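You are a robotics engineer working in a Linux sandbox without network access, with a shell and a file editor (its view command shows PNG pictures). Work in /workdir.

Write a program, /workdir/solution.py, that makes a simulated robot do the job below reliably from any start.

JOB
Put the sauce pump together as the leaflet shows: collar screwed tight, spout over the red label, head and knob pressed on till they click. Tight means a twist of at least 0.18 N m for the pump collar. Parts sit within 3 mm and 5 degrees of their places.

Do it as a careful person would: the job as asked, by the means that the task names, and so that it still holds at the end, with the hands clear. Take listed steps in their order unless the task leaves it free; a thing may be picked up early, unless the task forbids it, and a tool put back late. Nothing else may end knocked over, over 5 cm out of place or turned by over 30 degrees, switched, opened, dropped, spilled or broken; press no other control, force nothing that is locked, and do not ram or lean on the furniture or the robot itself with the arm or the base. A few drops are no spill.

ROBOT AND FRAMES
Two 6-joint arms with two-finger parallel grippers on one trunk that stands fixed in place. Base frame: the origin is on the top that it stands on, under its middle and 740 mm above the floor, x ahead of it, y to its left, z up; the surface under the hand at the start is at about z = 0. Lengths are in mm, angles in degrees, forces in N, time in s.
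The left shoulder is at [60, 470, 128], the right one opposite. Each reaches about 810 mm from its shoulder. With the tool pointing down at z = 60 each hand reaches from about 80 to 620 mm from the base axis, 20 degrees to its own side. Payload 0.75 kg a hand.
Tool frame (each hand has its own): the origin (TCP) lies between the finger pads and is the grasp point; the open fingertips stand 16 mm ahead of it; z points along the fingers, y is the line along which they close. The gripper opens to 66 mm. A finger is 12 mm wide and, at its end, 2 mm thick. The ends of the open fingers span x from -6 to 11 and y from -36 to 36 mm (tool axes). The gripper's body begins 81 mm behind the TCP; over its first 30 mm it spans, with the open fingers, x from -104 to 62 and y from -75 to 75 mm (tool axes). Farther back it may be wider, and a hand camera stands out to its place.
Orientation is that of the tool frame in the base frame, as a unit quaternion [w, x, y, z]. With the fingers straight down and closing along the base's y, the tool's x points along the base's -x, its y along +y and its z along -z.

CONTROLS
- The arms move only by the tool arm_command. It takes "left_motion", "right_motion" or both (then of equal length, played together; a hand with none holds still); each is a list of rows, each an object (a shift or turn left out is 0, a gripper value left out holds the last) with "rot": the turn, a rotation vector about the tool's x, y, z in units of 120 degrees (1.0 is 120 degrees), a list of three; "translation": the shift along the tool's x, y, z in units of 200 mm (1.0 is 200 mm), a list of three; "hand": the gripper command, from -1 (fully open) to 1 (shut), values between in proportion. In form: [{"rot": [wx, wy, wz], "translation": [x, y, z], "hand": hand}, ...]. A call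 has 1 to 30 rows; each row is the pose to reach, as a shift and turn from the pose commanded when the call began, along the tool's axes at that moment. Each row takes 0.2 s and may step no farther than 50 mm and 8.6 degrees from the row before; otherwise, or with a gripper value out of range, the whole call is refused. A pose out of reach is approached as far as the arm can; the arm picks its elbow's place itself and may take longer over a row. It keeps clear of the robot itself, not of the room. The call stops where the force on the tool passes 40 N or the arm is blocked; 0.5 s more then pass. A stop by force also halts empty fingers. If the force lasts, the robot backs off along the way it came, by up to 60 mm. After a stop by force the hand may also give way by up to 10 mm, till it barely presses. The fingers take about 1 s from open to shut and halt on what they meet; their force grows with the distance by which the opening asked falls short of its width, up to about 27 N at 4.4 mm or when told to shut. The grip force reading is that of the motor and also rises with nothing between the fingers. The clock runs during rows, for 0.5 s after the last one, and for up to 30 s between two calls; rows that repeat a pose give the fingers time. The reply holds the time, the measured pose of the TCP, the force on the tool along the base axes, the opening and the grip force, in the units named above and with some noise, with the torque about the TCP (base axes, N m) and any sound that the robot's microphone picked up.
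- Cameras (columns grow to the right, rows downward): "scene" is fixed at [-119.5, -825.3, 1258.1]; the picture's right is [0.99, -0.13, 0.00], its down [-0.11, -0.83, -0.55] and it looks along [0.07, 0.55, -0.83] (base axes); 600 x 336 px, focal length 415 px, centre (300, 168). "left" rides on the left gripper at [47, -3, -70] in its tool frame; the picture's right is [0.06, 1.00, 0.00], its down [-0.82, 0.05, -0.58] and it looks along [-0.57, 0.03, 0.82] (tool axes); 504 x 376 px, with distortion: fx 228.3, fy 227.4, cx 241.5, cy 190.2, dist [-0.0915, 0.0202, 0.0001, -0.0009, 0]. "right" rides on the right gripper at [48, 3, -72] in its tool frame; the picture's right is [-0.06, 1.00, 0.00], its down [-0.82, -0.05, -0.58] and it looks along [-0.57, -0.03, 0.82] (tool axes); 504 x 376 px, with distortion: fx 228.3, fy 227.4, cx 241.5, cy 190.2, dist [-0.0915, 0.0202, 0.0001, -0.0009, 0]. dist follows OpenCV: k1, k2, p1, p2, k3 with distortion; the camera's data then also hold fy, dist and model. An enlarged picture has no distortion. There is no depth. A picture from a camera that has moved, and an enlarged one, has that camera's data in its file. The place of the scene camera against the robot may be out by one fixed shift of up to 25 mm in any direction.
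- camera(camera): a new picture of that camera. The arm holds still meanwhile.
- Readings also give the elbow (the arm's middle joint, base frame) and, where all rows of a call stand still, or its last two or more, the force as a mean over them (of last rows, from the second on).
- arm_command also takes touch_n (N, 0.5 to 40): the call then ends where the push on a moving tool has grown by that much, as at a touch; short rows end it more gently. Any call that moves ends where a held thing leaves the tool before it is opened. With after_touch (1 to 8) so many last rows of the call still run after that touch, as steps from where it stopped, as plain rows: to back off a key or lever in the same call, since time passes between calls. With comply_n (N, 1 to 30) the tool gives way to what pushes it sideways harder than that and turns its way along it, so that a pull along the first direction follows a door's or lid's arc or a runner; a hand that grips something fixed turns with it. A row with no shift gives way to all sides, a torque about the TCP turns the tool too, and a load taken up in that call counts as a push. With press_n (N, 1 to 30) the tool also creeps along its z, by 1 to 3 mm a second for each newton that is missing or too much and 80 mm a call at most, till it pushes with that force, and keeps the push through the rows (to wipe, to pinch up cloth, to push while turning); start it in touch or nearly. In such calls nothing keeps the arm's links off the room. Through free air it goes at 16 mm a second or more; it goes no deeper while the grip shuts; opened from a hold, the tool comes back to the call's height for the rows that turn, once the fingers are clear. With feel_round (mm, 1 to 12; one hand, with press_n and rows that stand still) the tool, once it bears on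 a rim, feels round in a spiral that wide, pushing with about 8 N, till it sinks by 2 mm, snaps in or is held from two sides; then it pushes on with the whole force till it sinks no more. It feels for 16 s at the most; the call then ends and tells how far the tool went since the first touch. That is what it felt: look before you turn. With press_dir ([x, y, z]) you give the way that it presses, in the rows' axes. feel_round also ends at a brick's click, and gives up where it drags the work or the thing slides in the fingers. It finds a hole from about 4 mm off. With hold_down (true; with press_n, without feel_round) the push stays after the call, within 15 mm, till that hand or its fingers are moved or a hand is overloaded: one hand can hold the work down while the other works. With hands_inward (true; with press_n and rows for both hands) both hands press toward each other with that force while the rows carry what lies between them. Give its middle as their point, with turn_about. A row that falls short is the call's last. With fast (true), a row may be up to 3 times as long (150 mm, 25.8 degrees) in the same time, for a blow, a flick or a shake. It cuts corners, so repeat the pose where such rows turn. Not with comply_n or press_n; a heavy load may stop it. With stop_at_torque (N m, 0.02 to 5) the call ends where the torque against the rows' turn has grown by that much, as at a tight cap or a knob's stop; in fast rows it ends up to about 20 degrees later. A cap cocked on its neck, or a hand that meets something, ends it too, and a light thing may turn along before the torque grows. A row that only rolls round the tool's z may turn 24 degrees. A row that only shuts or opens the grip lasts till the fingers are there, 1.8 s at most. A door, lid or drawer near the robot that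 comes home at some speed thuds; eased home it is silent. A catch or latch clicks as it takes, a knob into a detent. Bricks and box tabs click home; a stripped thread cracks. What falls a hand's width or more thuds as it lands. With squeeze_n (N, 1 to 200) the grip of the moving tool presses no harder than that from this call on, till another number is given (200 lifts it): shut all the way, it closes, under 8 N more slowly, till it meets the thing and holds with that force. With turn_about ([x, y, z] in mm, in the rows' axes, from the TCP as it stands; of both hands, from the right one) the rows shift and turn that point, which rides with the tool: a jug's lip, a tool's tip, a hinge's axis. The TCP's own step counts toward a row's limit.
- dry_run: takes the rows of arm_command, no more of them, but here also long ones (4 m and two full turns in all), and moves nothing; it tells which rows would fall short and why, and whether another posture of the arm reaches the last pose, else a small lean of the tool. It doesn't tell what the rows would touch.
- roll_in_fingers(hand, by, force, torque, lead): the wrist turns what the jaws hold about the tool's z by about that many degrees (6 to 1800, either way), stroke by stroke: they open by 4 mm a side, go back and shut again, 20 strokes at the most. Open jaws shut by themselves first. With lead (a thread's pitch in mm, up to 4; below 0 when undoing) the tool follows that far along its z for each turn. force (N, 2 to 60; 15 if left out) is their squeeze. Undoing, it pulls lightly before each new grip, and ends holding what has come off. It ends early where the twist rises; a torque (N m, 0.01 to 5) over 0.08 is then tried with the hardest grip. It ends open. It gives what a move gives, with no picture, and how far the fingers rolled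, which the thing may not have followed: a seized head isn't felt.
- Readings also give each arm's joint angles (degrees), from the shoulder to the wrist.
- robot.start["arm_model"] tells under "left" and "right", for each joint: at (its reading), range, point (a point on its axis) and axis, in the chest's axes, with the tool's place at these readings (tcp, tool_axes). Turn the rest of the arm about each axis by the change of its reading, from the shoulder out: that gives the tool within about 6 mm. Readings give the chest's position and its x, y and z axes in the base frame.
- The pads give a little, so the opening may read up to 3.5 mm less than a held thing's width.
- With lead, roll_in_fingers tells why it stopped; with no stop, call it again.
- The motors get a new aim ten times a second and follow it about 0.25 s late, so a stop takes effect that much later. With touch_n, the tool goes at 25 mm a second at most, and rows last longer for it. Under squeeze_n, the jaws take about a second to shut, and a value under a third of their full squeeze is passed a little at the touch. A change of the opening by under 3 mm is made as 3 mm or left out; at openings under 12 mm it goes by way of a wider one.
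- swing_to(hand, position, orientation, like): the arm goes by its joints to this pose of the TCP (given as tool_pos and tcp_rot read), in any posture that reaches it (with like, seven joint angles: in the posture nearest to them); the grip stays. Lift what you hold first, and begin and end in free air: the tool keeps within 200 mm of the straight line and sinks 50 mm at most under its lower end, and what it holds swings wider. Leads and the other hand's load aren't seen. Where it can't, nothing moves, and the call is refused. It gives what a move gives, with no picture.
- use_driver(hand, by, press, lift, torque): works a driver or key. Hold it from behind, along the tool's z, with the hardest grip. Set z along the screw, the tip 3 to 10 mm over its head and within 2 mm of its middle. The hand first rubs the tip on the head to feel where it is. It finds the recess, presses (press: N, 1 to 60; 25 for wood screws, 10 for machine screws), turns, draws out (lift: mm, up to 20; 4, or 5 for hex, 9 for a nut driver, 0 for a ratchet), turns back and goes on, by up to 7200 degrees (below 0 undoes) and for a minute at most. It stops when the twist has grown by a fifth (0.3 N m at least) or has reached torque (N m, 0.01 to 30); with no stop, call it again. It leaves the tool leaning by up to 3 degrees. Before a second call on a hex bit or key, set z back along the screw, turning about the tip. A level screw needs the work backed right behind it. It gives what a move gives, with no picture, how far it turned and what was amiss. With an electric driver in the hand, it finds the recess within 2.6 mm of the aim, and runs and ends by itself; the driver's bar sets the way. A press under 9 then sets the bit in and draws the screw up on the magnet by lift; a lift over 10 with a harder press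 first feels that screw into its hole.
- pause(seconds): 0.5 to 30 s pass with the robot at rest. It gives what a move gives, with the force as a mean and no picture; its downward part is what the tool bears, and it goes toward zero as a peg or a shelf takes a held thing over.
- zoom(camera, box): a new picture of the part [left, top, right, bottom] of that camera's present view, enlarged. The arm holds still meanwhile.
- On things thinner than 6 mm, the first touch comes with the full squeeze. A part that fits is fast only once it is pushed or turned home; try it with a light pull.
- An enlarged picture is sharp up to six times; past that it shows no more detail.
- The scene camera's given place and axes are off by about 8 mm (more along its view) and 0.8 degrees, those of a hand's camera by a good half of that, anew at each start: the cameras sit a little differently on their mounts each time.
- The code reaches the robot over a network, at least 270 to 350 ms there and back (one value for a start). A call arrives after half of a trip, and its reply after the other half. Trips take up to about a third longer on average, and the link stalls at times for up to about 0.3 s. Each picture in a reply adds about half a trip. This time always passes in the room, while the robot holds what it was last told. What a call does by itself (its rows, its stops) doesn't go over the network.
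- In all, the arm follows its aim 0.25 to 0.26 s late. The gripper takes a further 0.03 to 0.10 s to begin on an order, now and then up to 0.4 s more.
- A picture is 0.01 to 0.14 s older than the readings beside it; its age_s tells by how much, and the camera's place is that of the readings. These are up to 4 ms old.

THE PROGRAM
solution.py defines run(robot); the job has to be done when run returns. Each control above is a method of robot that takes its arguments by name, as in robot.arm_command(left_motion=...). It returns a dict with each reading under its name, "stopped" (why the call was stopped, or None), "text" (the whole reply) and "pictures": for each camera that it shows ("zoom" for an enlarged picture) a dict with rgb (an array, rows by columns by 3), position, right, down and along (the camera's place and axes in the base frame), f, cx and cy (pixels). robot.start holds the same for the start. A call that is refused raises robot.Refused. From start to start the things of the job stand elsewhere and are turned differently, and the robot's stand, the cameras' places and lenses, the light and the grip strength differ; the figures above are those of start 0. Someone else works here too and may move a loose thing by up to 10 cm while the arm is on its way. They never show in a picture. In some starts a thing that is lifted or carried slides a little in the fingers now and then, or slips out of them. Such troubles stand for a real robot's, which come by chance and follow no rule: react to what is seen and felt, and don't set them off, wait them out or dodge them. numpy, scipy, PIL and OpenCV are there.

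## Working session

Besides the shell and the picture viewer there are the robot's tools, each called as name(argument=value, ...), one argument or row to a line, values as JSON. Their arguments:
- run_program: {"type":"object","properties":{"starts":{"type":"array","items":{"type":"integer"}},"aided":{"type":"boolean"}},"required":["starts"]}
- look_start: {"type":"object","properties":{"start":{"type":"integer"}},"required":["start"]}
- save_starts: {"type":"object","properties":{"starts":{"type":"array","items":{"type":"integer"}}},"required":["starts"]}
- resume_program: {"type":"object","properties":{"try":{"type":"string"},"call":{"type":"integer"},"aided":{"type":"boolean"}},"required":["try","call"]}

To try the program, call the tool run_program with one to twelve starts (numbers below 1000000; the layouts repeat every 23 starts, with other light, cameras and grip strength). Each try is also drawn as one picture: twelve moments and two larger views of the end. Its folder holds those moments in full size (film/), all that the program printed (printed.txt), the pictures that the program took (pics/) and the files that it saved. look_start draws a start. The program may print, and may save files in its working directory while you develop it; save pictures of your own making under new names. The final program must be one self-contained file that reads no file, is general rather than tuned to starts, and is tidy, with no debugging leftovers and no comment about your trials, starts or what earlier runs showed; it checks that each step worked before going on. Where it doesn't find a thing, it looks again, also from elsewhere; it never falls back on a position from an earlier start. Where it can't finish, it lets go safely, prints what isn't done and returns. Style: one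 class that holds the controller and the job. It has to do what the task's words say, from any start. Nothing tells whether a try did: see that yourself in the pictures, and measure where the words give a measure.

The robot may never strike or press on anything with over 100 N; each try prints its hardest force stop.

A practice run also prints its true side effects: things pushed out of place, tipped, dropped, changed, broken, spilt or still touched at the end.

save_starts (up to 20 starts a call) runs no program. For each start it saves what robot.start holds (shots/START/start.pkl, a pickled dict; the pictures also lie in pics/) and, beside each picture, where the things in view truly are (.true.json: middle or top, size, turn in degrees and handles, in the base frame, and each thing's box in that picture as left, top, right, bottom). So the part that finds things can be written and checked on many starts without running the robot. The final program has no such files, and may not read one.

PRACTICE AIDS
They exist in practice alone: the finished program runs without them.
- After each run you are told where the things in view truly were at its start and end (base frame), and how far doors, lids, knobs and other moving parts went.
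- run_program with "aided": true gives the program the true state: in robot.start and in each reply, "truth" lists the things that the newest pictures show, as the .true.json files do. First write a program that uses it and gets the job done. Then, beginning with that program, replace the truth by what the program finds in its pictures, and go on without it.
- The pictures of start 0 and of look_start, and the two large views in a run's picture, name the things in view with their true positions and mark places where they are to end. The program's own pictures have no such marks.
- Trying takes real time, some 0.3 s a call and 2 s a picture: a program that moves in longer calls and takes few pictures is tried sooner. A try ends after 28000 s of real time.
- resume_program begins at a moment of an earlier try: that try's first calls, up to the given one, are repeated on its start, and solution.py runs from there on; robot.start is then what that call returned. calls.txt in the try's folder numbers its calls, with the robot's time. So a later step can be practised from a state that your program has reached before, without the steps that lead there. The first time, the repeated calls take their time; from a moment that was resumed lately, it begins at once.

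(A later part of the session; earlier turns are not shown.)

```bash
cd /workdir; cat src/o_planning.py src/p_handling.py
```

```text
    # ------------------------------------------------------------ planning

    def seat(self, name):
        """The pose in which a part is to end."""
        thing = PARTS[name]
        top = apply(self.places[thing.mate], Z * PARTS[thing.mate].hull[:, 2].max())
        return shift([*top[:2], thing.seat]) @ turn(Z * heading(self.places['crock'][:3, 0]))

    def ease(self, hand, poses):
        """Up to 1: how well an arm reaches these tool poses, one after the other; 0 or less if it doesn't."""
        postures = np.array([readings_for(self.arms[hand], T) for T in poses])
        if np.ptp(postures, axis=0).max() > 60:
            return 0
        return min(1, min(map(joint_margin, postures)) / 15) * (1 - np.abs(postures[0, [3, 5]]).sum() / 2500)

    def free(self, hand, T, obstacles, gap, enough, load=None):
        """From 0 to 1: the share of the room wanted that the arm has with its tool at T."""
        room = self.room(hand, readings_for(self.arms[hand], T), obstacles, gap, load, enough)
        return np.clip(room / enough + 1e-6, 0, 1)

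    def ease_of_taking(self, hand, name, T, gap):
        if T[2, 2] > -0.3 or apply(T, hand_balls(gap)[:, :3])[:, 2].min() < 0.5:
            return 0
        hover = T @ shift(-HOVER * Z)
        ease = self.ease(hand, [T, hover, shift(HOVER * Z) @ T])
        if ease <= 0 or self.free(hand, T, self.obstacles(), gap, 0.5) < 1:
            return 0
        return (ease * self.free(hand, shift(9 * Z) @ T, self.obstacles(name), gap, 9)
                * self.free(hand, hover, self.obstacles(), OPENING, 10))

    def ease_at_pump(self, hand, T, gap, rise=0):
        ease = self.ease(hand, [T, shift(Z * (rise + 30)) @ T])
        if ease <= 0 or self.free(hand, T, self.obstacles(*STEPS[1:]), gap, 1.5) < 1:
            return 0
        return ease * self.free(hand, T, self.obstacles('crock', *self.mounted), gap, 25) ** 0.5

    def depth_of_putting(self, hand, name, T, gap):
        """How far above its seat, where the tool is at T, a part must be let go to keep the fingers off the rest."""
        thing = PARTS[name]
        balls = moved_balls(T, hand_balls(gap))
        pump = [(PARTS[n].shape, self.places[n]) for n in self.mounted]
        for height in np.arange(thing.loose, thing.entry, 1.5) - thing.seat:
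            if clearance(balls + [0, 0, height, 0], pump, 2) > 1:
                return height
        return thing.entry - thing.seat

    def ease_of_putting(self, hand, name, hold, spin, gap):
        """How well a part that lies so in the tool's axes can be put in, turned by spin from its seat."""
        thing = PARTS[name]
        T = self.seat(name) @ turn(Z * spin) @ inv(hold)
        lifted = max(thing.loose, thing.entry - 20) if name in SINKING else thing.loose
        awry = abs(wrap(spin)) / 180 * (thing.period == 360)
        ease = self.ease_at_pump(hand, shift(Z * (lifted - thing.seat)) @ T, gap, thing.entry - lifted)
        return ease * (1 - 0.2 * awry ** 0.3)

    @staticmethod
    def spins(name):
        return range(0, 360, 180 if name == 'lid' else 15)

    def grips_on(self, name):
        """All ways of holding a part where it rests, the likeliest first; pose is the tool's in the part's axes."""
        thing, T = PARTS[name], self.places[name]
        grips = []
        for end in (T, T @ shift(2 * thing.middle) @ turn(180 * X))[:1 + (name == 'spring')]:
            for (rank, (height, width)), lean, shallow, spare, azimuth in itertools.product(
                    enumerate(thing.holds), LEANS, (0, 3.5), (20, 10), range(0, 360, 15)):
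                pose = grip_pose(azimuth, lean, height, shallow)
                down = -(end[2, :3] @ pose[:3, 2])
                if down > 0.3:
                    promise = (1 - abs(lean) / 200) * down ** 0.15 * 0.9 ** rank * (1 - shallow / 15) * (spare / 20) ** 0.3
                    grips.append(SimpleNamespace(promise=promise, part=end, pose=pose, width=width, azimuth=azimuth,
                                                 gap=min(width + spare, OPENING), kind=(lean, height, shallow)))
        return sorted(grips, key=lambda grip: -grip.promise)

    def choose_grip(self, name):
        """The hand and grip that can best take a part and put it in; none if there is no such grip."""
        @functools.lru_cache(maxsize=None)
        def putting(hand, kind, azimuth, gap):
            hold = inv(grip_pose(azimuth, *kind))
            return max(self.ease_of_putting(hand, name, hold, spin, gap) for spin in self.spins(name))

        best = None
        for grip, hand in itertools.product(self.grips_on(name), HANDS):
            least = best.worth if best else 0.02
            if 0.88 * grip.promise < least:
                break
            if name not in SINKING or grip.kind[1] > 30:
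                taking = self.ease_of_taking(hand, name, grip.part @ grip.pose, grip.gap)
                if grip.promise * taking > least:
                    worth = grip.promise * taking * putting(hand, grip.kind, grip.azimuth * bool(PARTS[name].period), grip.width + 10)
                    if worth > least:
                        best = SimpleNamespace(**vars(grip), hand=hand, taking=taking, worth=worth)
        return best

    def outlook(self, hand, name, T):
        """A free pose of the tool near T from which its camera sees a part well, past the one that it holds."""
        scale = max(1, PARTS[self.arms[hand].held].radius / 50) if self.arms[hand].held else 1
        options = [(0, T)]
        for step in itertools.product((0, 25, 50, 100, -25, -50), (0, -30, 30, -70, 70), (0, 50)):
            step = scale * apply(turn(Z * (heading(T[:3, 1]) - 90)), step)
            there = shift(step) @ T
            if self.ease(hand, [there, T]) > 0.1 and self.free(hand, there, self.obstacles(), None, 14, self.load(hand)) == 1:
                options.append((self.shown(hand, there, name) / (1 + norm(step) / 300 / scale), there))
        return max(options, key=lambda option: option[0])[1]

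    def plan_stroke(self, name, point, facings, gap, angle):
        """The hand, and its pose in a part's axes, that can turn the part farthest toward an angle, and how far."""
        best = (0,)
        for lean in LEANS[:7]:
            for hand, facing in itertools.product(HANDS, facings):
                grips = [turn(Z * np.sign(angle) * a) @ tool_pose(point, facing, lean) @ shift(-PAD) for a in range(0, 360, 15)]
                eases = [self.ease_at_pump(hand, self.places[name] @ grip, gap) for grip in grips] * 2 + [0]
                for first in range(1 if PARTS[name].period else 24):
                    run = min(22, next(k for k, ease in enumerate(eases[first:]) if ease < 0.3))
                    reach = min(abs(angle), 15 * (run - 1))
                    worth = reach * (1 - abs(lean) / 90) * max(eases[first], 0) ** 0.1
                    best = max(best, (worth, hand, grips[first], reach * np.sign(angle)), key=lambda option: option[0])
            if best[0] > 0.6 * min(abs(angle), 300):
                break
        if best[0] <= 0:
            raise Trouble(f'no hand can turn the {name}')
        return best[1:]

    # ------------------------------------------------------------ handling

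    def see(self, hand, name, doubt):
        """Sees anew where a loose part is, thought to be about so far from its known place."""
        fit = self.examine_loose(hand, name, self.places[name], doubt)
        if fit.belief < SURE:
            raise Trouble(f'the {name} is not where it was', name)
        self.places[name] = fit.pose

    def move_pump(self, step, about):
        for name in ('crock', *self.mounted):
            self.places[name] = nudged(self.places[name], step, about)

    def see_pump(self, hand, name):
        """Sees anew where a part of the pump is; the rest moves with it."""
        T = self.places[name]
        top = shift(apply(T, Z * PARTS[name].hull[:, 2].max()))
        fit = self.examine(hand, name, T, spread_in(top, [2.5, 2.5, 0.7], [0.4, 0.4, 1.5], T))
        if fit.score < SURE:
            raise Trouble(f'the {name} is not where it was', 'crock')
        self.move_pump(gap_between(top, fit.pose @ inv(T) @ top) * [1, 1, 0, 0, 0, name in ('crock', 'lid')], top[:3, 3])

    def see_hold(self, hand):
        """Sees how the part lies in the fingers; tells how far its foot was from where it was thought."""
        arm, tool = self.arms[hand], self.tool(hand)
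        if arm.gap < 4:
            raise Trouble(f'the {arm.held} has slipped out')
        T = tool @ arm.hold
        turns = np.array([1, 2, 1.5]) * (arm.held != 'ball')
        fit = self.examine(hand, arm.held, T, spread_in(tool @ shift(PAD), [1, 0.4, 0.7], turns, T),
                           spread_in(tool @ shift(PAD), [4, 1, 4], 3 * turns, T))
        if fit.score > 0.25:
            arm.hold = inv(tool) @ fit.pose
        return norm(apply(inv(T) @ tool @ arm.hold, 0 * Z))

    def hover(self, name, grip):
        """Takes the open hand to over a part and looks at it. Tells whether the grip is still good."""
        self.places[name] = grip.part
        self.go(grip.hand, grip.part @ grip.pose @ shift(-HOVER * Z))
        self.set_gap(grip.hand, OPENING)
        self.see(grip.hand, name, 4)
        return self.ease_of_taking(grip.hand, name, self.places[name] @ grip.pose, grip.gap) > 0.5 * grip.taking

    def take(self, name, grip):
        """Picks up a part over which the hand hovers."""
        hand, arm = grip.hand, self.arms[grip.hand]
        self.slide(hand, self.places[name] @ grip.pose @ shift(-25 * Z))
        self.see(hand, name, 1.5)
        self.set_gap(hand, grip.gap)
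        T = self.places[name] @ grip.pose
        self.steer(hand, T @ shift(-25 * Z), 2)
        self.slide(hand, T, 5)
        self.steer(hand, T, 1.5 if grip.gap > grip.width + 10 else 2.5)
        print('at grip', gap_between(self.tool(hand), T), file=LOG)
        self.set_gap(hand, 0)
        print('gap', arm.gap, grip.width, self.reply[hand + '_gripper_force'], file=LOG)
        if not -4 < arm.gap - grip.width < 2:
            self.back_off(hand, grip.gap)
            raise Trouble(f'the fingers missed the {name}')
        arm.held, arm.hold = name, inv(self.tool(hand)) @ self.places.pop(name)
        arm.hold = shift(-Y * apply(arm.hold @ grip.pose, PAD)[1]) @ arm.hold
        self.slide(hand, shift(HOVER * Z) @ self.tool(hand))
        self.see_hold(hand)

    def fetch(self, name):
        """Picks a part up with the hand that is to put it in, and tells that hand."""
        for _ in range(5):
            grip = self.choose_grip(name)
            if not grip:
                raise Trouble(f'no hand can take the {name} where it lies')
            print('grip', name, grip.hand, grip.kind, grip.gap, round(grip.worth, 2), file=LOG)
            if self.hover(name, grip):
                self.take(name, grip)
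                return grip.hand
        raise Trouble(f'no grip on the {name} holds good')

    def offer(self, hand):
        """Brings the held part to just over its mate; tells the tool's pose with the part seated."""
        arm = self.arms[hand]
        name, thing = arm.held, PARTS[arm.held]
        rise = thing.entry - thing.seat
        spin = max(self.spins(name), key=lambda spin: self.ease_of_putting(hand, name, arm.hold, spin, arm.gap))

        def over(height):
            return shift(Z * height) @ self.seat(name) @ turn(Z * spin) @ inv(arm.hold)

        clear = max(rise, self.places[thing.mate][2, 3] + PARTS[thing.mate].hull[:, 2].max() - thing.seat) + 20
        self.go(hand, self.outlook(hand, thing.mate, over(clear)))
        self.see_hold(hand)
        self.see_pump(hand, thing.mate)
        self.go(hand, over(clear))
        self.see_hold(hand)
        for _ in range(3):
            self.slide(hand, over(rise + 7))
            self.steer(hand, over(rise + 7))
            if self.see_hold(hand) < 1.2:
                break
        return over(0)

    def put(self, hand):
        """Puts the held part on its mate and lets go."""
        arm = self.arms[hand]
        name, thing = arm.held, PARTS[arm.held]
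        T = self.offer(hand)
        rise, end = thing.entry - thing.seat, thing.loose - thing.seat
        lowest = self.depth_of_putting(hand, name, T, round(arm.gap) + 10) if name in SINKING else end
        bottom = lowest - 4 * (lowest == end and name not in ('ball', 'spring'))
        height = rise + 3
        while height > bottom:
            height = max(bottom, height - (6 if rise - height < 24 or height < lowest + 20 else 15))
            there = shift(Z * height) @ T
            self.slide(hand, there, 3, touching=True)
            for _ in range(3):
                if self.tool(hand)[2, 3] - T[2, 3] > 3 + max(height, lowest):
                    self.settle(hand, there, touching=True)
            self.note2(hand, there, f'h{height:.0f}')
            if self.tool(hand)[2, 3] - T[2, 3] > 7 + max(height, lowest):
                self.slide(hand, shift(Z * (rise + 25)) @ T, 5, touching=True)
                raise Trouble(f'the {name} would not go in')
        self.slide(hand, self.tool(hand), touching=True)
        self.places[name], arm.held = shift(Z * end * (name in ('collar', 'head', 'knob'))) @ T @ arm.hold, None
        self.mounted.append(name)
        self.back_off(hand, arm.gap + (8 if name == 'ball' else 12))

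    def press(self, name, depth):
        """Presses on a part with the fingertips, aiming up to so far below it. Tells whether it clicked."""
        height, gap = PARTS[name].face
        top = apply(self.places[name], Z * height)
        options = [(self.ease_at_pump(hand, T, gap) * (1 - abs(lean) / 60), hand, T)
                   for lean in LEANS[:5] for hand in HANDS for facing in range(0, 360, 30)
                   for T in [tool_pose(top, facing, lean) @ shift([-3.7 - 5 * np.sign(lean), 0, -16])]]
        worth, hand, T = max(options, key=lambda option: option[0])
        if worth <= 0:
            raise Trouble(f'no hand reaches the {name}')
        self.go(hand, shift(35 * Z) @ T)
        self.set_gap(hand, OPENING)
        self.see_pump(hand, name)
        T = shift(apply(self.places[name], Z * height) - top) @ T
        self.set_gap(hand, gap)
        self.slide(hand, shift(6 * Z) @ T, 5)
        self.steer(hand, shift(6 * Z) @ T, 1.2)
        clicks = self.clicks
        for below in range(3, depth, 3):
            moved = self.glide(hand, shift(-below * Z) @ T, 3, touching=True)
            self.note2(hand, shift(-below * Z) @ T, f'press {below}')
            if not moved or self.clicks > clicks:
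                break
        self.slide(hand, shift(30 * Z) @ T, 5, touching=True)
        return self.clicks > clicks

    def screw(self):
        """Screws the collar down, stroke by stroke, till it is tight."""
        hand, grip, stroke = self.plan_stroke('collar', 16 * Z, [0], OPENING, -360)
        print('screw', hand, stroke, angle_between(-Z, grip[:3, 2]), file=LOG)
        self.go(hand, shift(35 * Z) @ self.places['collar'] @ grip)
        self.set_gap(hand, OPENING)
        self.see_pump(hand, 'collar')
        start = shift(self.places['collar'][:3, 3]) @ turn(Z * heading(self.places['collar'][:3, 0]))
        self.slide(hand, start @ grip, 5)
        count = int(-stroke / 50) + 1
        for turned in np.arange(0, 1500, -stroke):
            self.steer(hand, start @ grip, 1.2)
            self.set_gap(hand, 0)
            for angle in np.linspace(0, stroke, count + 1)[1:]:
                T = start @ shift(Z * (angle * PITCH / 360 - 3)) @ turn(Z * angle) @ grip
                free = self.swivel(hand, start[:3, 3], T, stroke / count, touching=True, stop_at_torque=0.25)
                self.note2(hand, T, f'a{angle:.0f} {turned - angle:.0f}')
                if not free:
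                    self.back_off(hand, OPENING)
                    self.places['collar'][2, 3] = PARTS['collar'].seat
                    return
            start[2, 3] = max(start[2, 3] + stroke * PITCH / 360, PARTS['collar'].seat)
            self.set_gap(hand, OPENING)
            self.swivel(hand, start[:3, 3], start @ grip, -stroke)
        self.back_off(hand, OPENING)
        raise Trouble('the collar does not come tight')

    def point_spout(self):
        """Turns the head by its spout till that points over the label."""
        for _ in range(6):
            hand = self.look_closely('head', leans=(-20, 0))
            self.see_pump(hand, 'lid')
            T = self.places['head']
            fit = self.examine(hand, 'head', T, spread_in(T, 0.7, [0.4, 0.4, 4], T))
            if fit.score < SURE:
                raise Trouble('the head is not where it was')
            start = self.places['head'] = shift([*fit.pose[:2, 3], T[2, 3]]) @ turn(Z * heading(fit.pose[:3, 0]))
            angle = wrap(heading(self.places['crock'][:3, 0]) - heading(start[:3, 0]))
            print('spout off', angle, file=LOG)
            if abs(angle) < 2:
                return
            hand, grip, stroke = self.plan_stroke('head', SPOUT, [90, -90], 30, angle)
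            self.go(hand, shift(40 * Z) @ start @ grip)
            self.set_gap(hand, 30)
            self.slide(hand, start @ grip, 5)
            self.set_gap(hand, 0)
            self.places['head'] = start @ turn(Z * stroke)
            self.swivel(hand, start[:3, 3], self.places['head'] @ grip, stroke)
            self.steer(hand, self.places['head'] @ grip)
            self.back_off(hand, 30)
        raise Trouble('the spout would not stay over the label')
```

```bash
cd /workdir; cat src/q_job.py dev/dbg.py dev/lib.py dev/build.py dev/m.py; cat tmp/xa.py
```

```text
    # ------------------------------------------------------------ the job

    def inspect(self, name):
        """Sees whether a part is on its mate; tells how far above its seat."""
        thing = PARTS[name]
        hand = self.look_closely(name, 3, (0, 20, 40))
        self.see_pump(hand, 'lid' if name != 'lid' else 'crock')
        T = self.places[name]
        fit = self.examine(hand, name, T, spread_in(T, [0.7, 0.7, 2], [0.5, 0.5, 2], T), spread_in(T, [3, 3, 6], 5, T))
        off = fit.pose[:3, 3] - self.seat(name)[:3, 3]
        print('inspect', name, off.round(1), round(angle_between(Z, fit.pose[:3, 2]), 1), file=LOG)
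        if fit.score < SURE or norm(off[:2]) > 5 or angle_between(Z, fit.pose[:3, 2]) > 10:
            self.mounted.remove(name)
            self.places[name] = fit.pose
            raise Trouble(f'the {name} does not sit on the {thing.mate}', name if fit.belief < SURE else None)
        self.places[name] = shift([*self.seat(name)[:2, 3], fit.pose[2, 3]]) @ turn(Z * heading(fit.pose[:3, 0]))
        return off[2]

    def look_down_bore(self, name):
        hand = self.look_closely(name, leans=(-20,))
        self.see_pump(hand, 'cylinder')
        self.examine(hand, name, self.places[name], spread_of([0.7, 0.7, 2], 0))

    def finish(self, name):
        """Brings a part that is on its mate home, and makes sure of it."""
        if name in ('ball', 'spring'):
            return self.look_down_bore(name)
        high = self.inspect(name)
        if name == 'collar':
            self.screw()
            high = self.inspect(name)
        elif name in ('head', 'knob'):
            if self.clicks < self.clicks_due(name):
                self.press(name, 33)
                self.places[name][2, 3] = PARTS[name].seat
                high = self.inspect(name)
            if self.clicks < self.clicks_due(name):
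                raise Trouble(f'the {name} has not clicked')
        elif high > 2:
            self.press(name, 13)
            self.places[name][2, 3] = PARTS[name].seat
            high = self.inspect(name)
        if high > 3.5:
            raise Trouble(f'the {name} is not home')
        self.places[name][2, 3] = PARTS[name].seat
        if name in ('head', 'knob'):
            self.point_spout()

    def clicks_due(self, name):
        return 1 + (name == 'knob')

    def fit_in(self, name):
        """Does what is left to do for one part."""
        if name not in self.mounted:
            holders = [hand for hand, arm in self.arms.items() if arm.held == name]
            if not holders and name not in self.places:
                self.find([name], self.last_seen.get(name, self.places['crock'][:3, 3]))
                if name not in self.places:
                    raise Trouble(f'the {name} is nowhere to be seen')
            self.put(holders[0] if holders else self.fetch(name))
        self.finish(name)

    def recover(self, trouble):
        """Brings the hands clear and what is known up to date after a step has gone wrong."""
        for hand, arm in self.arms.items():
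            self.set_gap(hand, 0 if arm.held else arm.gap)
            if arm.held and arm.gap < 4:
                self.last_seen[arm.held], arm.held = self.tool(hand)[:3, 3], None
                self.set_gap(hand, OPENING)
        if trouble.lost in STEPS:
            self.last_seen[trouble.lost] = self.places.pop(trouble.lost)[:3, 3]

    def run(self):
        self.find_label(self.calibrate())
        self.find(STEPS, rounds=1)
        self.stage('found')
        for name in STEPS:
            for attempt in range(5):
                try:
                    self.fit_in(name)
                    self.stage(name)
                    break
                except Trouble as trouble:
                    print('TROUBLE', trouble, file=LOG)
                    self.stage('trouble')
                    self.recover(trouble)
            else:
                print('Not done:', ', '.join(STEPS[STEPS.index(name):]))
                break
        for hand in HANDS:
            self.rest(hand)
import pickle,time
np.set_printoptions(precision=2,suppress=True,linewidth=170)
TRUE={'crock':'sauce crock','lid':'crock lid','cylinder':'pump cylinder','ball':'valve ball','spring':'pump spring','piston':'pump piston','ring':'portion ring','collar':'pump collar','head':'spout head','knob':'pump knob','board':'blue peg board'}
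def P(*a): print(*a,file=LOG)
class Spy:
    def __init__(s,robot): s.r=robot; s.start=robot.start; s.Refused=robot.Refused; s.truth={}; s.note(robot.start); s.last=None; s.n=0
    def note(s,r):
        if 'truth' in r:
            t=r['truth']; t=t if isinstance(t,list) else t['things']
            s.truth.update({a['name']:a for a in t})
    def __getattr__(s,k):
        def f(**kw):
            s.n+=1; r=getattr(s.r,k)(**kw); s.note(r); s.last=r; return r
        return f
    def pose(s,n):
        t=s.truth.get(TRUE.get(n))
        return t and shift([*t['centre'][:2],t['foot_top_z'][0]])@turn(Z*t['yaw'])
def slim(view): return dict(rgb=view.rgb,f=view.f,cx=view.centre[0]+.5,cy=view.centre[1]+.5,pose=view.pose,camera=view.camera,tool=getattr(view,'tool',None))
import os,glob
def dump_state(J,tag):
    d={k:v for k,v in J.__dict__.items() if k not in('robot','sightings','note','note2','stage','tiles')}
    pickle.dump((d,J.robot.truth,J.robot.n),open(f'state_{tag}.pkl','wb')); P('STATE',tag,'call',J.robot.n)
def load_state(robot,path):
    J=PumpJob.__new__(PumpJob); d,truth,n=pickle.load(open(path,'rb')); J.__dict__.update(d); J.robot=robot; robot.truth={**truth,**robot.truth}; robot.n=n; return J
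def drawfit(view,shape,T,col=(0,255,0),im=None):
    im=view.rgb[...,::-1].copy() if im is None else im
    e=edges_seen(view,shape,T,pitch=7)
    for p,a in zip(e.pixels,e.along): cv2.line(im,tuple(((p-a)*16).astype(int)),tuple(((p+a)*16).astype(int)),col,1,cv2.LINE_AA,4)
    return im
def watch(J):
    os.makedirs('fits',exist_ok=True); k=[0]
    def note(name,fit,T):
        k[0]+=1; v=fit.view; im=drawfit(v,PARTS[name].shape,fit.pose); tag=f'{J.robot.n:04d}_{k[0]:03d}_{name}'
        cv2.putText(im,f'{tag} {fit.score:.2f}',(4,18),0,0.6,(0,255,255),2); cv2.imwrite(f'fits/{tag}.jpg',im)
        t=J.robot.truth.get(TRUE.get(name)); m=apply(fit.pose,PARTS[name].middle)
        P('  fit',J.robot.n,name,v.camera,'%.2f/%.2f'%(fit.score,fit.belief),fit.count,'moved',np.r_[m-apply(T,PARTS[name].middle),gap_between(T,fit.pose)[3:]].round(1),'tilt %.1f'%angle_between(Z,fit.pose[:3,2]),*(('vs truth',(m-t['centre']).round(1),t['tilt']) if t else ()))
        if getattr(J,'keep',0): pickle.dump((dict(slim(v),gap=J.arms[v.camera].gap if v.camera in HANDS else 0),name,T,fit.pose,J.poses(),t),open(f'fits/{tag}.pkl','wb'))
    J.note=note; J.note2=lambda hand,T,tag: st(J,hand,T,tag)
def tr(J,*names):
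    for n in names:
        t=J.robot.truth.get(TRUE[n]); P('  TRUE',n,t and (t['centre'],t['foot_top_z'],t['yaw'],t['tilt']))
def st(J,hand,T=None,tag=''):
    r=J.reply; P('  st',tag,J.robot.n,'lag',gap_between(T,J.tool(hand)).round(1) if T is not None else '', 'F',r.get(hand+'_mean force') or r[hand+'_ft_force'],'M',r[hand+'_wrist_torque'],'gap',r[hand+'_finger_gap'],r['stopped'] or '',[l for l in r['text'].splitlines() if 'sound' in l.lower() or 'heard' in l.lower()])


def harness(robot,state=None,keep=0,fn=None):
    import traceback
    robot=Spy(robot); J=load_state(robot,state) if state else PumpJob(robot); watch(J); J.keep=keep
    if state: J.take_in(dict(robot.start,text=''))
    def stage(tag):
        P('cpu %.0f'%time.process_time()); dump_state(J,f'{robot.n}_{tag}')
        if tag in TRUE: tr(J,tag,'crock')
        if tag=='found' and robot.truth:
            off=J.places['crock'][:3,3]-robot.pose('crock')[:3,3]; P('off',off,'yaw',wrap(heading(J.places['crock'][:3,0])-robot.truth[TRUE['crock']]['yaw']))
            for n in ('board',*STEPS):
                t=robot.truth.get(TRUE[n])
                if t: P('  ERR',n,t['centre'],t['tilt'],(apply(J.places[n],PARTS[n].middle)-t['centre']-off).round(1) if n in J.places else None, round(angle_between(Z,J.places[n][:3,2])) if n in J.places else '')
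    J.stage=stage
    try: (fn or PumpJob.run)(J); P('END')
    except Exception: P('CRASH',traceback.format_exc()[-1500:]); dump_state(J,'crash')
import glob,pickle,sys; sys.path.insert(0,"/workdir/dev")
import build; _s=build.source().replace("open('log.txt', 'w', buffering=1)",'sys.stdout'); open('/tmp/all.py','w').write(_s); exec(compile(_s,'/tmp/all.py','exec'))
sys.path.insert(0,'/workdir'); from tools_mont import mont
np.set_printoptions(precision=2,suppress=True,linewidth=160)
def picpose(p):
    T=np.eye(4); R=np.array([p['right'],p['down'],p['along']]).T; u,_,v=np.linalg.svd(R); T[:3,:3]=u@v; T[:3,3]=p['position']; return T
def viewof(p): return make_view(p,picpose(p))
def draw(view,items,k=1,dots=False):
    im=cv2.resize(view.rgb[...,::-1].copy(),None,fx=k,fy=k,interpolation=cv2.INTER_CUBIC)
    for shape,T,col in items:
        e=edges_seen(view,shape,T,pitch=5)
        for p,a in zip(e.pixels,e.along):
            p=(p+0.5)*k-0.5
            cv2.line(im,tuple(((p-a)*16).astype(int)),tuple(((p+a)*16).astype(int)),col,1,cv2.LINE_AA,4)
    return im
def readpose(r,h):
    q=r[h+'_tcp_rot']; T=np.eye(4); T[:3,:3]=Rotation.from_quat([*q[1:],q[0]]).as_matrix(); T[:3,3]=r[h+'_tool_pos']; return T
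def truthpose(t,foot=True):
    return shift([*t['centre'][:2],t['foot_top_z'][0] if foot else t['centre'][2]])@turn(Z*t['yaw'])
def unslim(d):
    v=make_view(dict(rgb=d['rgb'],f=d['f'],cx=d['cx'],cy=d['cy']),d['pose']); v.camera=d['camera']; v.tool=d.get('tool')
    if v.tool is not None: v.screens=[(fingers(d.get('gap',66)),v.tool)]
    return v
TRUE={'crock':'sauce crock','lid':'crock lid','cylinder':'pump cylinder','ball':'valve ball','spring':'pump spring','piston':'pump piston','ring':'portion ring','collar':'pump collar','head':'spout head','knob':'pump knob','board':'blue peg board'}
def offline(path):
    J=PumpJob.__new__(PumpJob); d,truth,n=pickle.load(open(path,'rb')); J.__dict__.update(d); J.truth=truth
    for a in J.arms.values(): a.q=HOME.copy(); a.gap=66
    return J
import glob,sys
def source(): return ''.join(open(f).read() for f in sorted(glob.glob('/workdir/src/*.py')))
if __name__=='__main__':
    s=source()
    for f in sys.argv[1:]: s+='\n'+open(f).read()
    open('/workdir/solution.py','w').write(s); compile(s,'solution.py','exec'); print(len(s.splitlines()),'lines')
import sys,glob,cv2,numpy as np
# m.py cols width files...
c,w=int(sys.argv[1]),int(sys.argv[2]); ims=[cv2.imread(f) for f in sys.argv[3:]]; h=int(w*0.746)
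def fit(i):
    k=min(w/i.shape[1],h/i.shape[0]); i=cv2.resize(i,None,fx=k,fy=k,interpolation=cv2.INTER_AREA); o=np.zeros((h,w,3),np.uint8); o[:i.shape[0],:i.shape[1]]=i[:h,:w]; return o
ims=[fit(i) for i in ims]; ims+=[ims[0]*0]*(-len(ims)%c)
cv2.imwrite('/workdir/tmp/m1.png',np.vstack([np.hstack(ims[i:i+c]) for i in range(0,len(ims),c)]))
def run(robot): harness(robot,keep=1)
```

run_program(
  starts=[6,5,12,13],
  aided=true,
)

```text
start 6: the program ran to its end; ended at 346 s after 141 calls; force stops 0; side effects: sauce pump cylinder is still touched; picture: runs/021_start6/film.png
truly, at the start (base frame, mm): sauce crock middle [150.0, 52.0, 60.0], turned 41.0 degrees; crock lid middle [-129.0, -205.0, 23.0], turned 53.0 degrees; pump cylinder middle [117.0, 360.0, 64.0], turned -116.0 degrees; valve ball middle [330.0, 155.0, 16.0], turned 140.0 degrees; pump spring middle [340.0, 46.0, 31.0], turned -175.0 degrees; pump piston middle [387.0, 284.0, 51.0], turned 111.0 degrees; portion ring middle [267.0, 182.0, 15.0], turned 45.0 degrees; pump collar middle [223.0, -51.0, 13.0], turned -101.0 degrees; spout head middle [372.0, 233.0, 28.0], turned 45.0 degrees; pump knob middle [-103.0, -340.0, 17.0], turned -35.0 degrees; blue peg board middle [311.0, 226.0, 27.0], turned 45.0 degrees; glass cloth middle [432.0, 489.0, 24.0], its own corners [[409.0, 392.0, 13.0], [349.0, 513.0, 1.0], [442.0, 507.0, 58.0], [584.0, 455.0, 2.0]], 25% lying open
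truly, at the end (base frame, mm): sauce crock middle [150.0, 52.0, 60.0], turned 41.0 degrees; crock lid middle [150.0, 52.0, 127.0], turned 41.0 degrees; pump cylinder middle [338.0, 474.0, 269.0], turned 58.0 degrees; valve ball middle [330.0, 155.0, 16.0], turned 140.0 degrees; pump spring middle [340.0, 46.0, 31.0], turned -175.0 degrees; pump piston middle [387.0, 284.0, 51.0], turned 111.0 degrees; portion ring middle [267.0, 182.0, 15.0], turned 45.0 degrees; pump collar middle [223.0, -51.0, 13.0], turned -101.0 degrees; spout head middle [372.0, 233.0, 28.0], turned 45.0 degrees; pump knob middle [-103.0, -340.0, 17.0], turned -35.0 degrees; glass cloth middle [432.0, 489.0, 24.0], its own corners [[409.0, 392.0, 13.0], [349.0, 513.0, 1.0], [442.0, 507.0, 58.0], [584.0, 455.0, 2.0]], 25% lying open; blue peg board middle [311.0, 226.0, 27.0], turned 45.0 degrees
Not done: cylinder, ball, spring, piston, collar, ring, head, knob

start 5: the program did not end by itself; ended at 146 s after 74 calls; force stops 0; side effects: none; picture: runs/021_start5/film.png
truly, at the start (base frame, mm): sauce crock middle [188.0, -9.0, 60.0], turned 61.0 degrees; crock lid middle [-173.0, -214.0, 23.0], turned 62.0 degrees; pump cylinder middle [91.0, 51.0, 64.0], turned -133.0 degrees; valve ball middle [332.0, 125.0, 16.0], turned -96.0 degrees; pump spring middle [40.0, 80.0, 31.0], turned -16.0 degrees; pump piston middle [127.0, 105.0, 10.0], turned -55.0 degrees; portion ring middle [232.0, 147.0, 15.0], turned 45.0 degrees; pump collar middle [120.0, -136.0, 13.0], turned 21.0 degrees; spout head middle [297.0, 222.0, 18.0], turned -96.0 degrees; pump knob middle [-103.0, -373.0, 14.0], turned -150.0 degrees; glass cloth middle [397.0, 453.0, 24.0],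 its own corners [[373.0, 357.0, 13.0], [314.0, 478.0, 1.0], [406.0, 472.0, 58.0], [549.0, 420.0, 2.0]], 25% lying open; blue peg board middle [276.0, 191.0, 27.0], turned 45.0 degrees
truly, at the end (base frame, mm): sauce crock middle [188.0, -9.0, 60.0], turned 61.0 degrees; crock lid middle [-173.0, -214.0, 23.0], turned 62.0 degrees; pump cylinder middle [91.0, 51.0, 64.0], turned -133.0 degrees; valve ball middle [332.0, 125.0, 16.0], turned -96.0 degrees; pump spring middle [40.0, 80.0, 31.0], turned -16.0 degrees; pump piston middle [127.0, 105.0, 10.0], turned -55.0 degrees; portion ring middle [232.0, 147.0, 15.0], turned 45.0 degrees; pump collar middle [120.0, -136.0, 13.0], turned 21.0 degrees; spout head middle [297.0, 222.0, 18.0], turned -96.0 degrees; pump knob middle [-103.0, -373.0, 14.0], turned -150.0 degrees; glass cloth middle [397.0, 453.0, 24.0], its own corners [[373.0, 357.0, 13.0], [314.0, 478.0, 1.0], [406.0, 472.0, 58.0], [549.0, 420.0, 2.0]], 25% lying open; blue peg board middle [276.0, 191.0, 27.0], turned 45.0 degrees

start 12: the program did not end by itself; ended at 162 s after 75 calls; force stops 0; side effects: none; picture: runs/021_start12/film.png
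truly, at the start (base frame, mm): sauce crock middle [185.0, 7.0, 60.0], turned 45.0 degrees; crock lid middle [-132.0, -192.0, 23.0], turned 10.0 degrees; pump cylinder middle [364.0, 10.0, 17.0], turned -133.0 degrees; valve ball middle [360.0, 158.0, 16.0], turned -148.0 degrees; pump spring middle [375.0, 318.0, 31.0], turned -34.0 degrees; pump piston middle [63.0, 108.0, 43.0], turned -158.0 degrees; portion ring middle [239.0, 144.0, 15.0], turned 43.0 degrees; pump collar middle [117.0, -321.0, 13.0], turned 27.0 degrees; spout head middle [346.0, 190.0, 28.0], turned 43.0 degrees; pump knob middle [272.0, -155.0, 9.0], turned -118.0 degrees; glass cloth middle [397.0, 453.0, 24.0], its own corners [[373.0, 357.0, 13.0], [314.0, 478.0, 1.0], [406.0, 472.0, 58.0], [549.0, 420.0, 2.0]], 25% lying open; blue peg board middle [284.0, 186.0, 27.0], turned 43.0 degrees
truly, at the end (base frame, mm): sauce crock middle [185.0, 7.0, 60.0], turned 45.0 degrees; crock lid middle [-132.0, -192.0, 23.0], turned 10.0 degrees; pump cylinder middle [364.0, 10.0, 17.0], turned -133.0 degrees; valve ball middle [360.0, 158.0, 16.0], turned -148.0 degrees; pump spring middle [375.0, 318.0, 31.0], turned -34.0 degrees; pump piston middle [63.0, 108.0, 43.0], turned -158.0 degrees; portion ring middle [239.0, 144.0, 15.0], turned 43.0 degrees; pump collar middle [117.0, -321.0, 13.0], turned 27.0 degrees; spout head middle [346.0, 190.0, 28.0], turned 43.0 degrees; pump knob middle [272.0, -155.0, 9.0], turned -118.0 degrees; glass cloth middle [397.0, 453.0, 24.0], its own corners [[373.0, 357.0, 13.0], [314.0, 478.0, 1.0], [406.0, 472.0, 58.0], [549.0, 420.0, 2.0]], 25% lying open; blue peg board middle [284.0, 186.0, 27.0], turned 43.0 degrees

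start 13: the program ran to its end; ended at 232 s after 92 calls; force stops 0; side effects: none; picture: runs/021_start13/film.png
truly, at the start (base frame, mm): sauce crock middle [161.0, 3.0, 60.0], turned 46.0 degrees; crock lid middle [-157.0, -174.0, 23.0], turned 52.0 degrees; pump cylinder middle [368.0, 314.0, 64.0], turned -85.0 degrees; valve ball middle [295.0, 132.0, 16.0], turned -75.0 degrees; pump spring middle [327.0, 30.0, 12.0], turned -136.0 degrees; pump piston middle [94.0, 103.0, 43.0], turned -170.0 degrees; portion ring middle [232.0, 147.0, 15.0], turned 45.0 degrees; pump collar middle [100.0, -331.0, 13.0], turned 128.0 degrees; spout head middle [346.0, 187.0, 18.0], turned 10.0 degrees; pump knob middle [-107.0, -312.0, 17.0], turned 19.0 degrees; glass cloth middle [397.0, 453.0, 24.0], its own corners [[373.0, 357.0, 13.0], [314.0, 478.0, 1.0], [406.0, 472.0, 58.0], [549.0, 420.0, 2.0]], 25% lying open; blue peg board middle [276.0, 191.0, 27.0], turned 45.0 degrees
truly, at the end (base frame, mm): sauce crock middle [161.0, 3.0, 60.0], turned 46.0 degrees; crock lid middle [-157.0, -174.0, 23.0], turned 52.0 degrees; pump cylinder middle [368.0, 314.0, 64.0], turned -85.0 degrees; valve ball middle [295.0, 132.0, 16.0], turned -75.0 degrees; pump spring middle [327.0, 30.0, 12.0], turned -136.0 degrees; pump piston middle [94.0, 103.0, 43.0], turned -170.0 degrees; portion ring middle [232.0, 147.0, 15.0], turned 45.0 degrees; pump collar middle [100.0, -331.0, 13.0], turned 128.0 degrees; spout head middle [346.0, 187.0, 18.0], turned 10.0 degrees; pump knob middle [-107.0, -312.0, 17.0], turned 19.0 degrees; blue peg board middle [276.0, 191.0, 27.0], turned 45.0 degrees; sauce pump leaflet middle [-242.0, 45.0, 133.0],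 turned 43.0 degrees; blue lid board middle [-124.0, -200.0, 8.0], turned 52.0 degrees; glass cloth middle [397.0, 453.0, 24.0], its own corners [[373.0, 357.0, 13.0], [314.0, 478.0, 1.0], [406.0, 472.0, 58.0], [549.0, 420.0, 2.0]], 25% lying open
```

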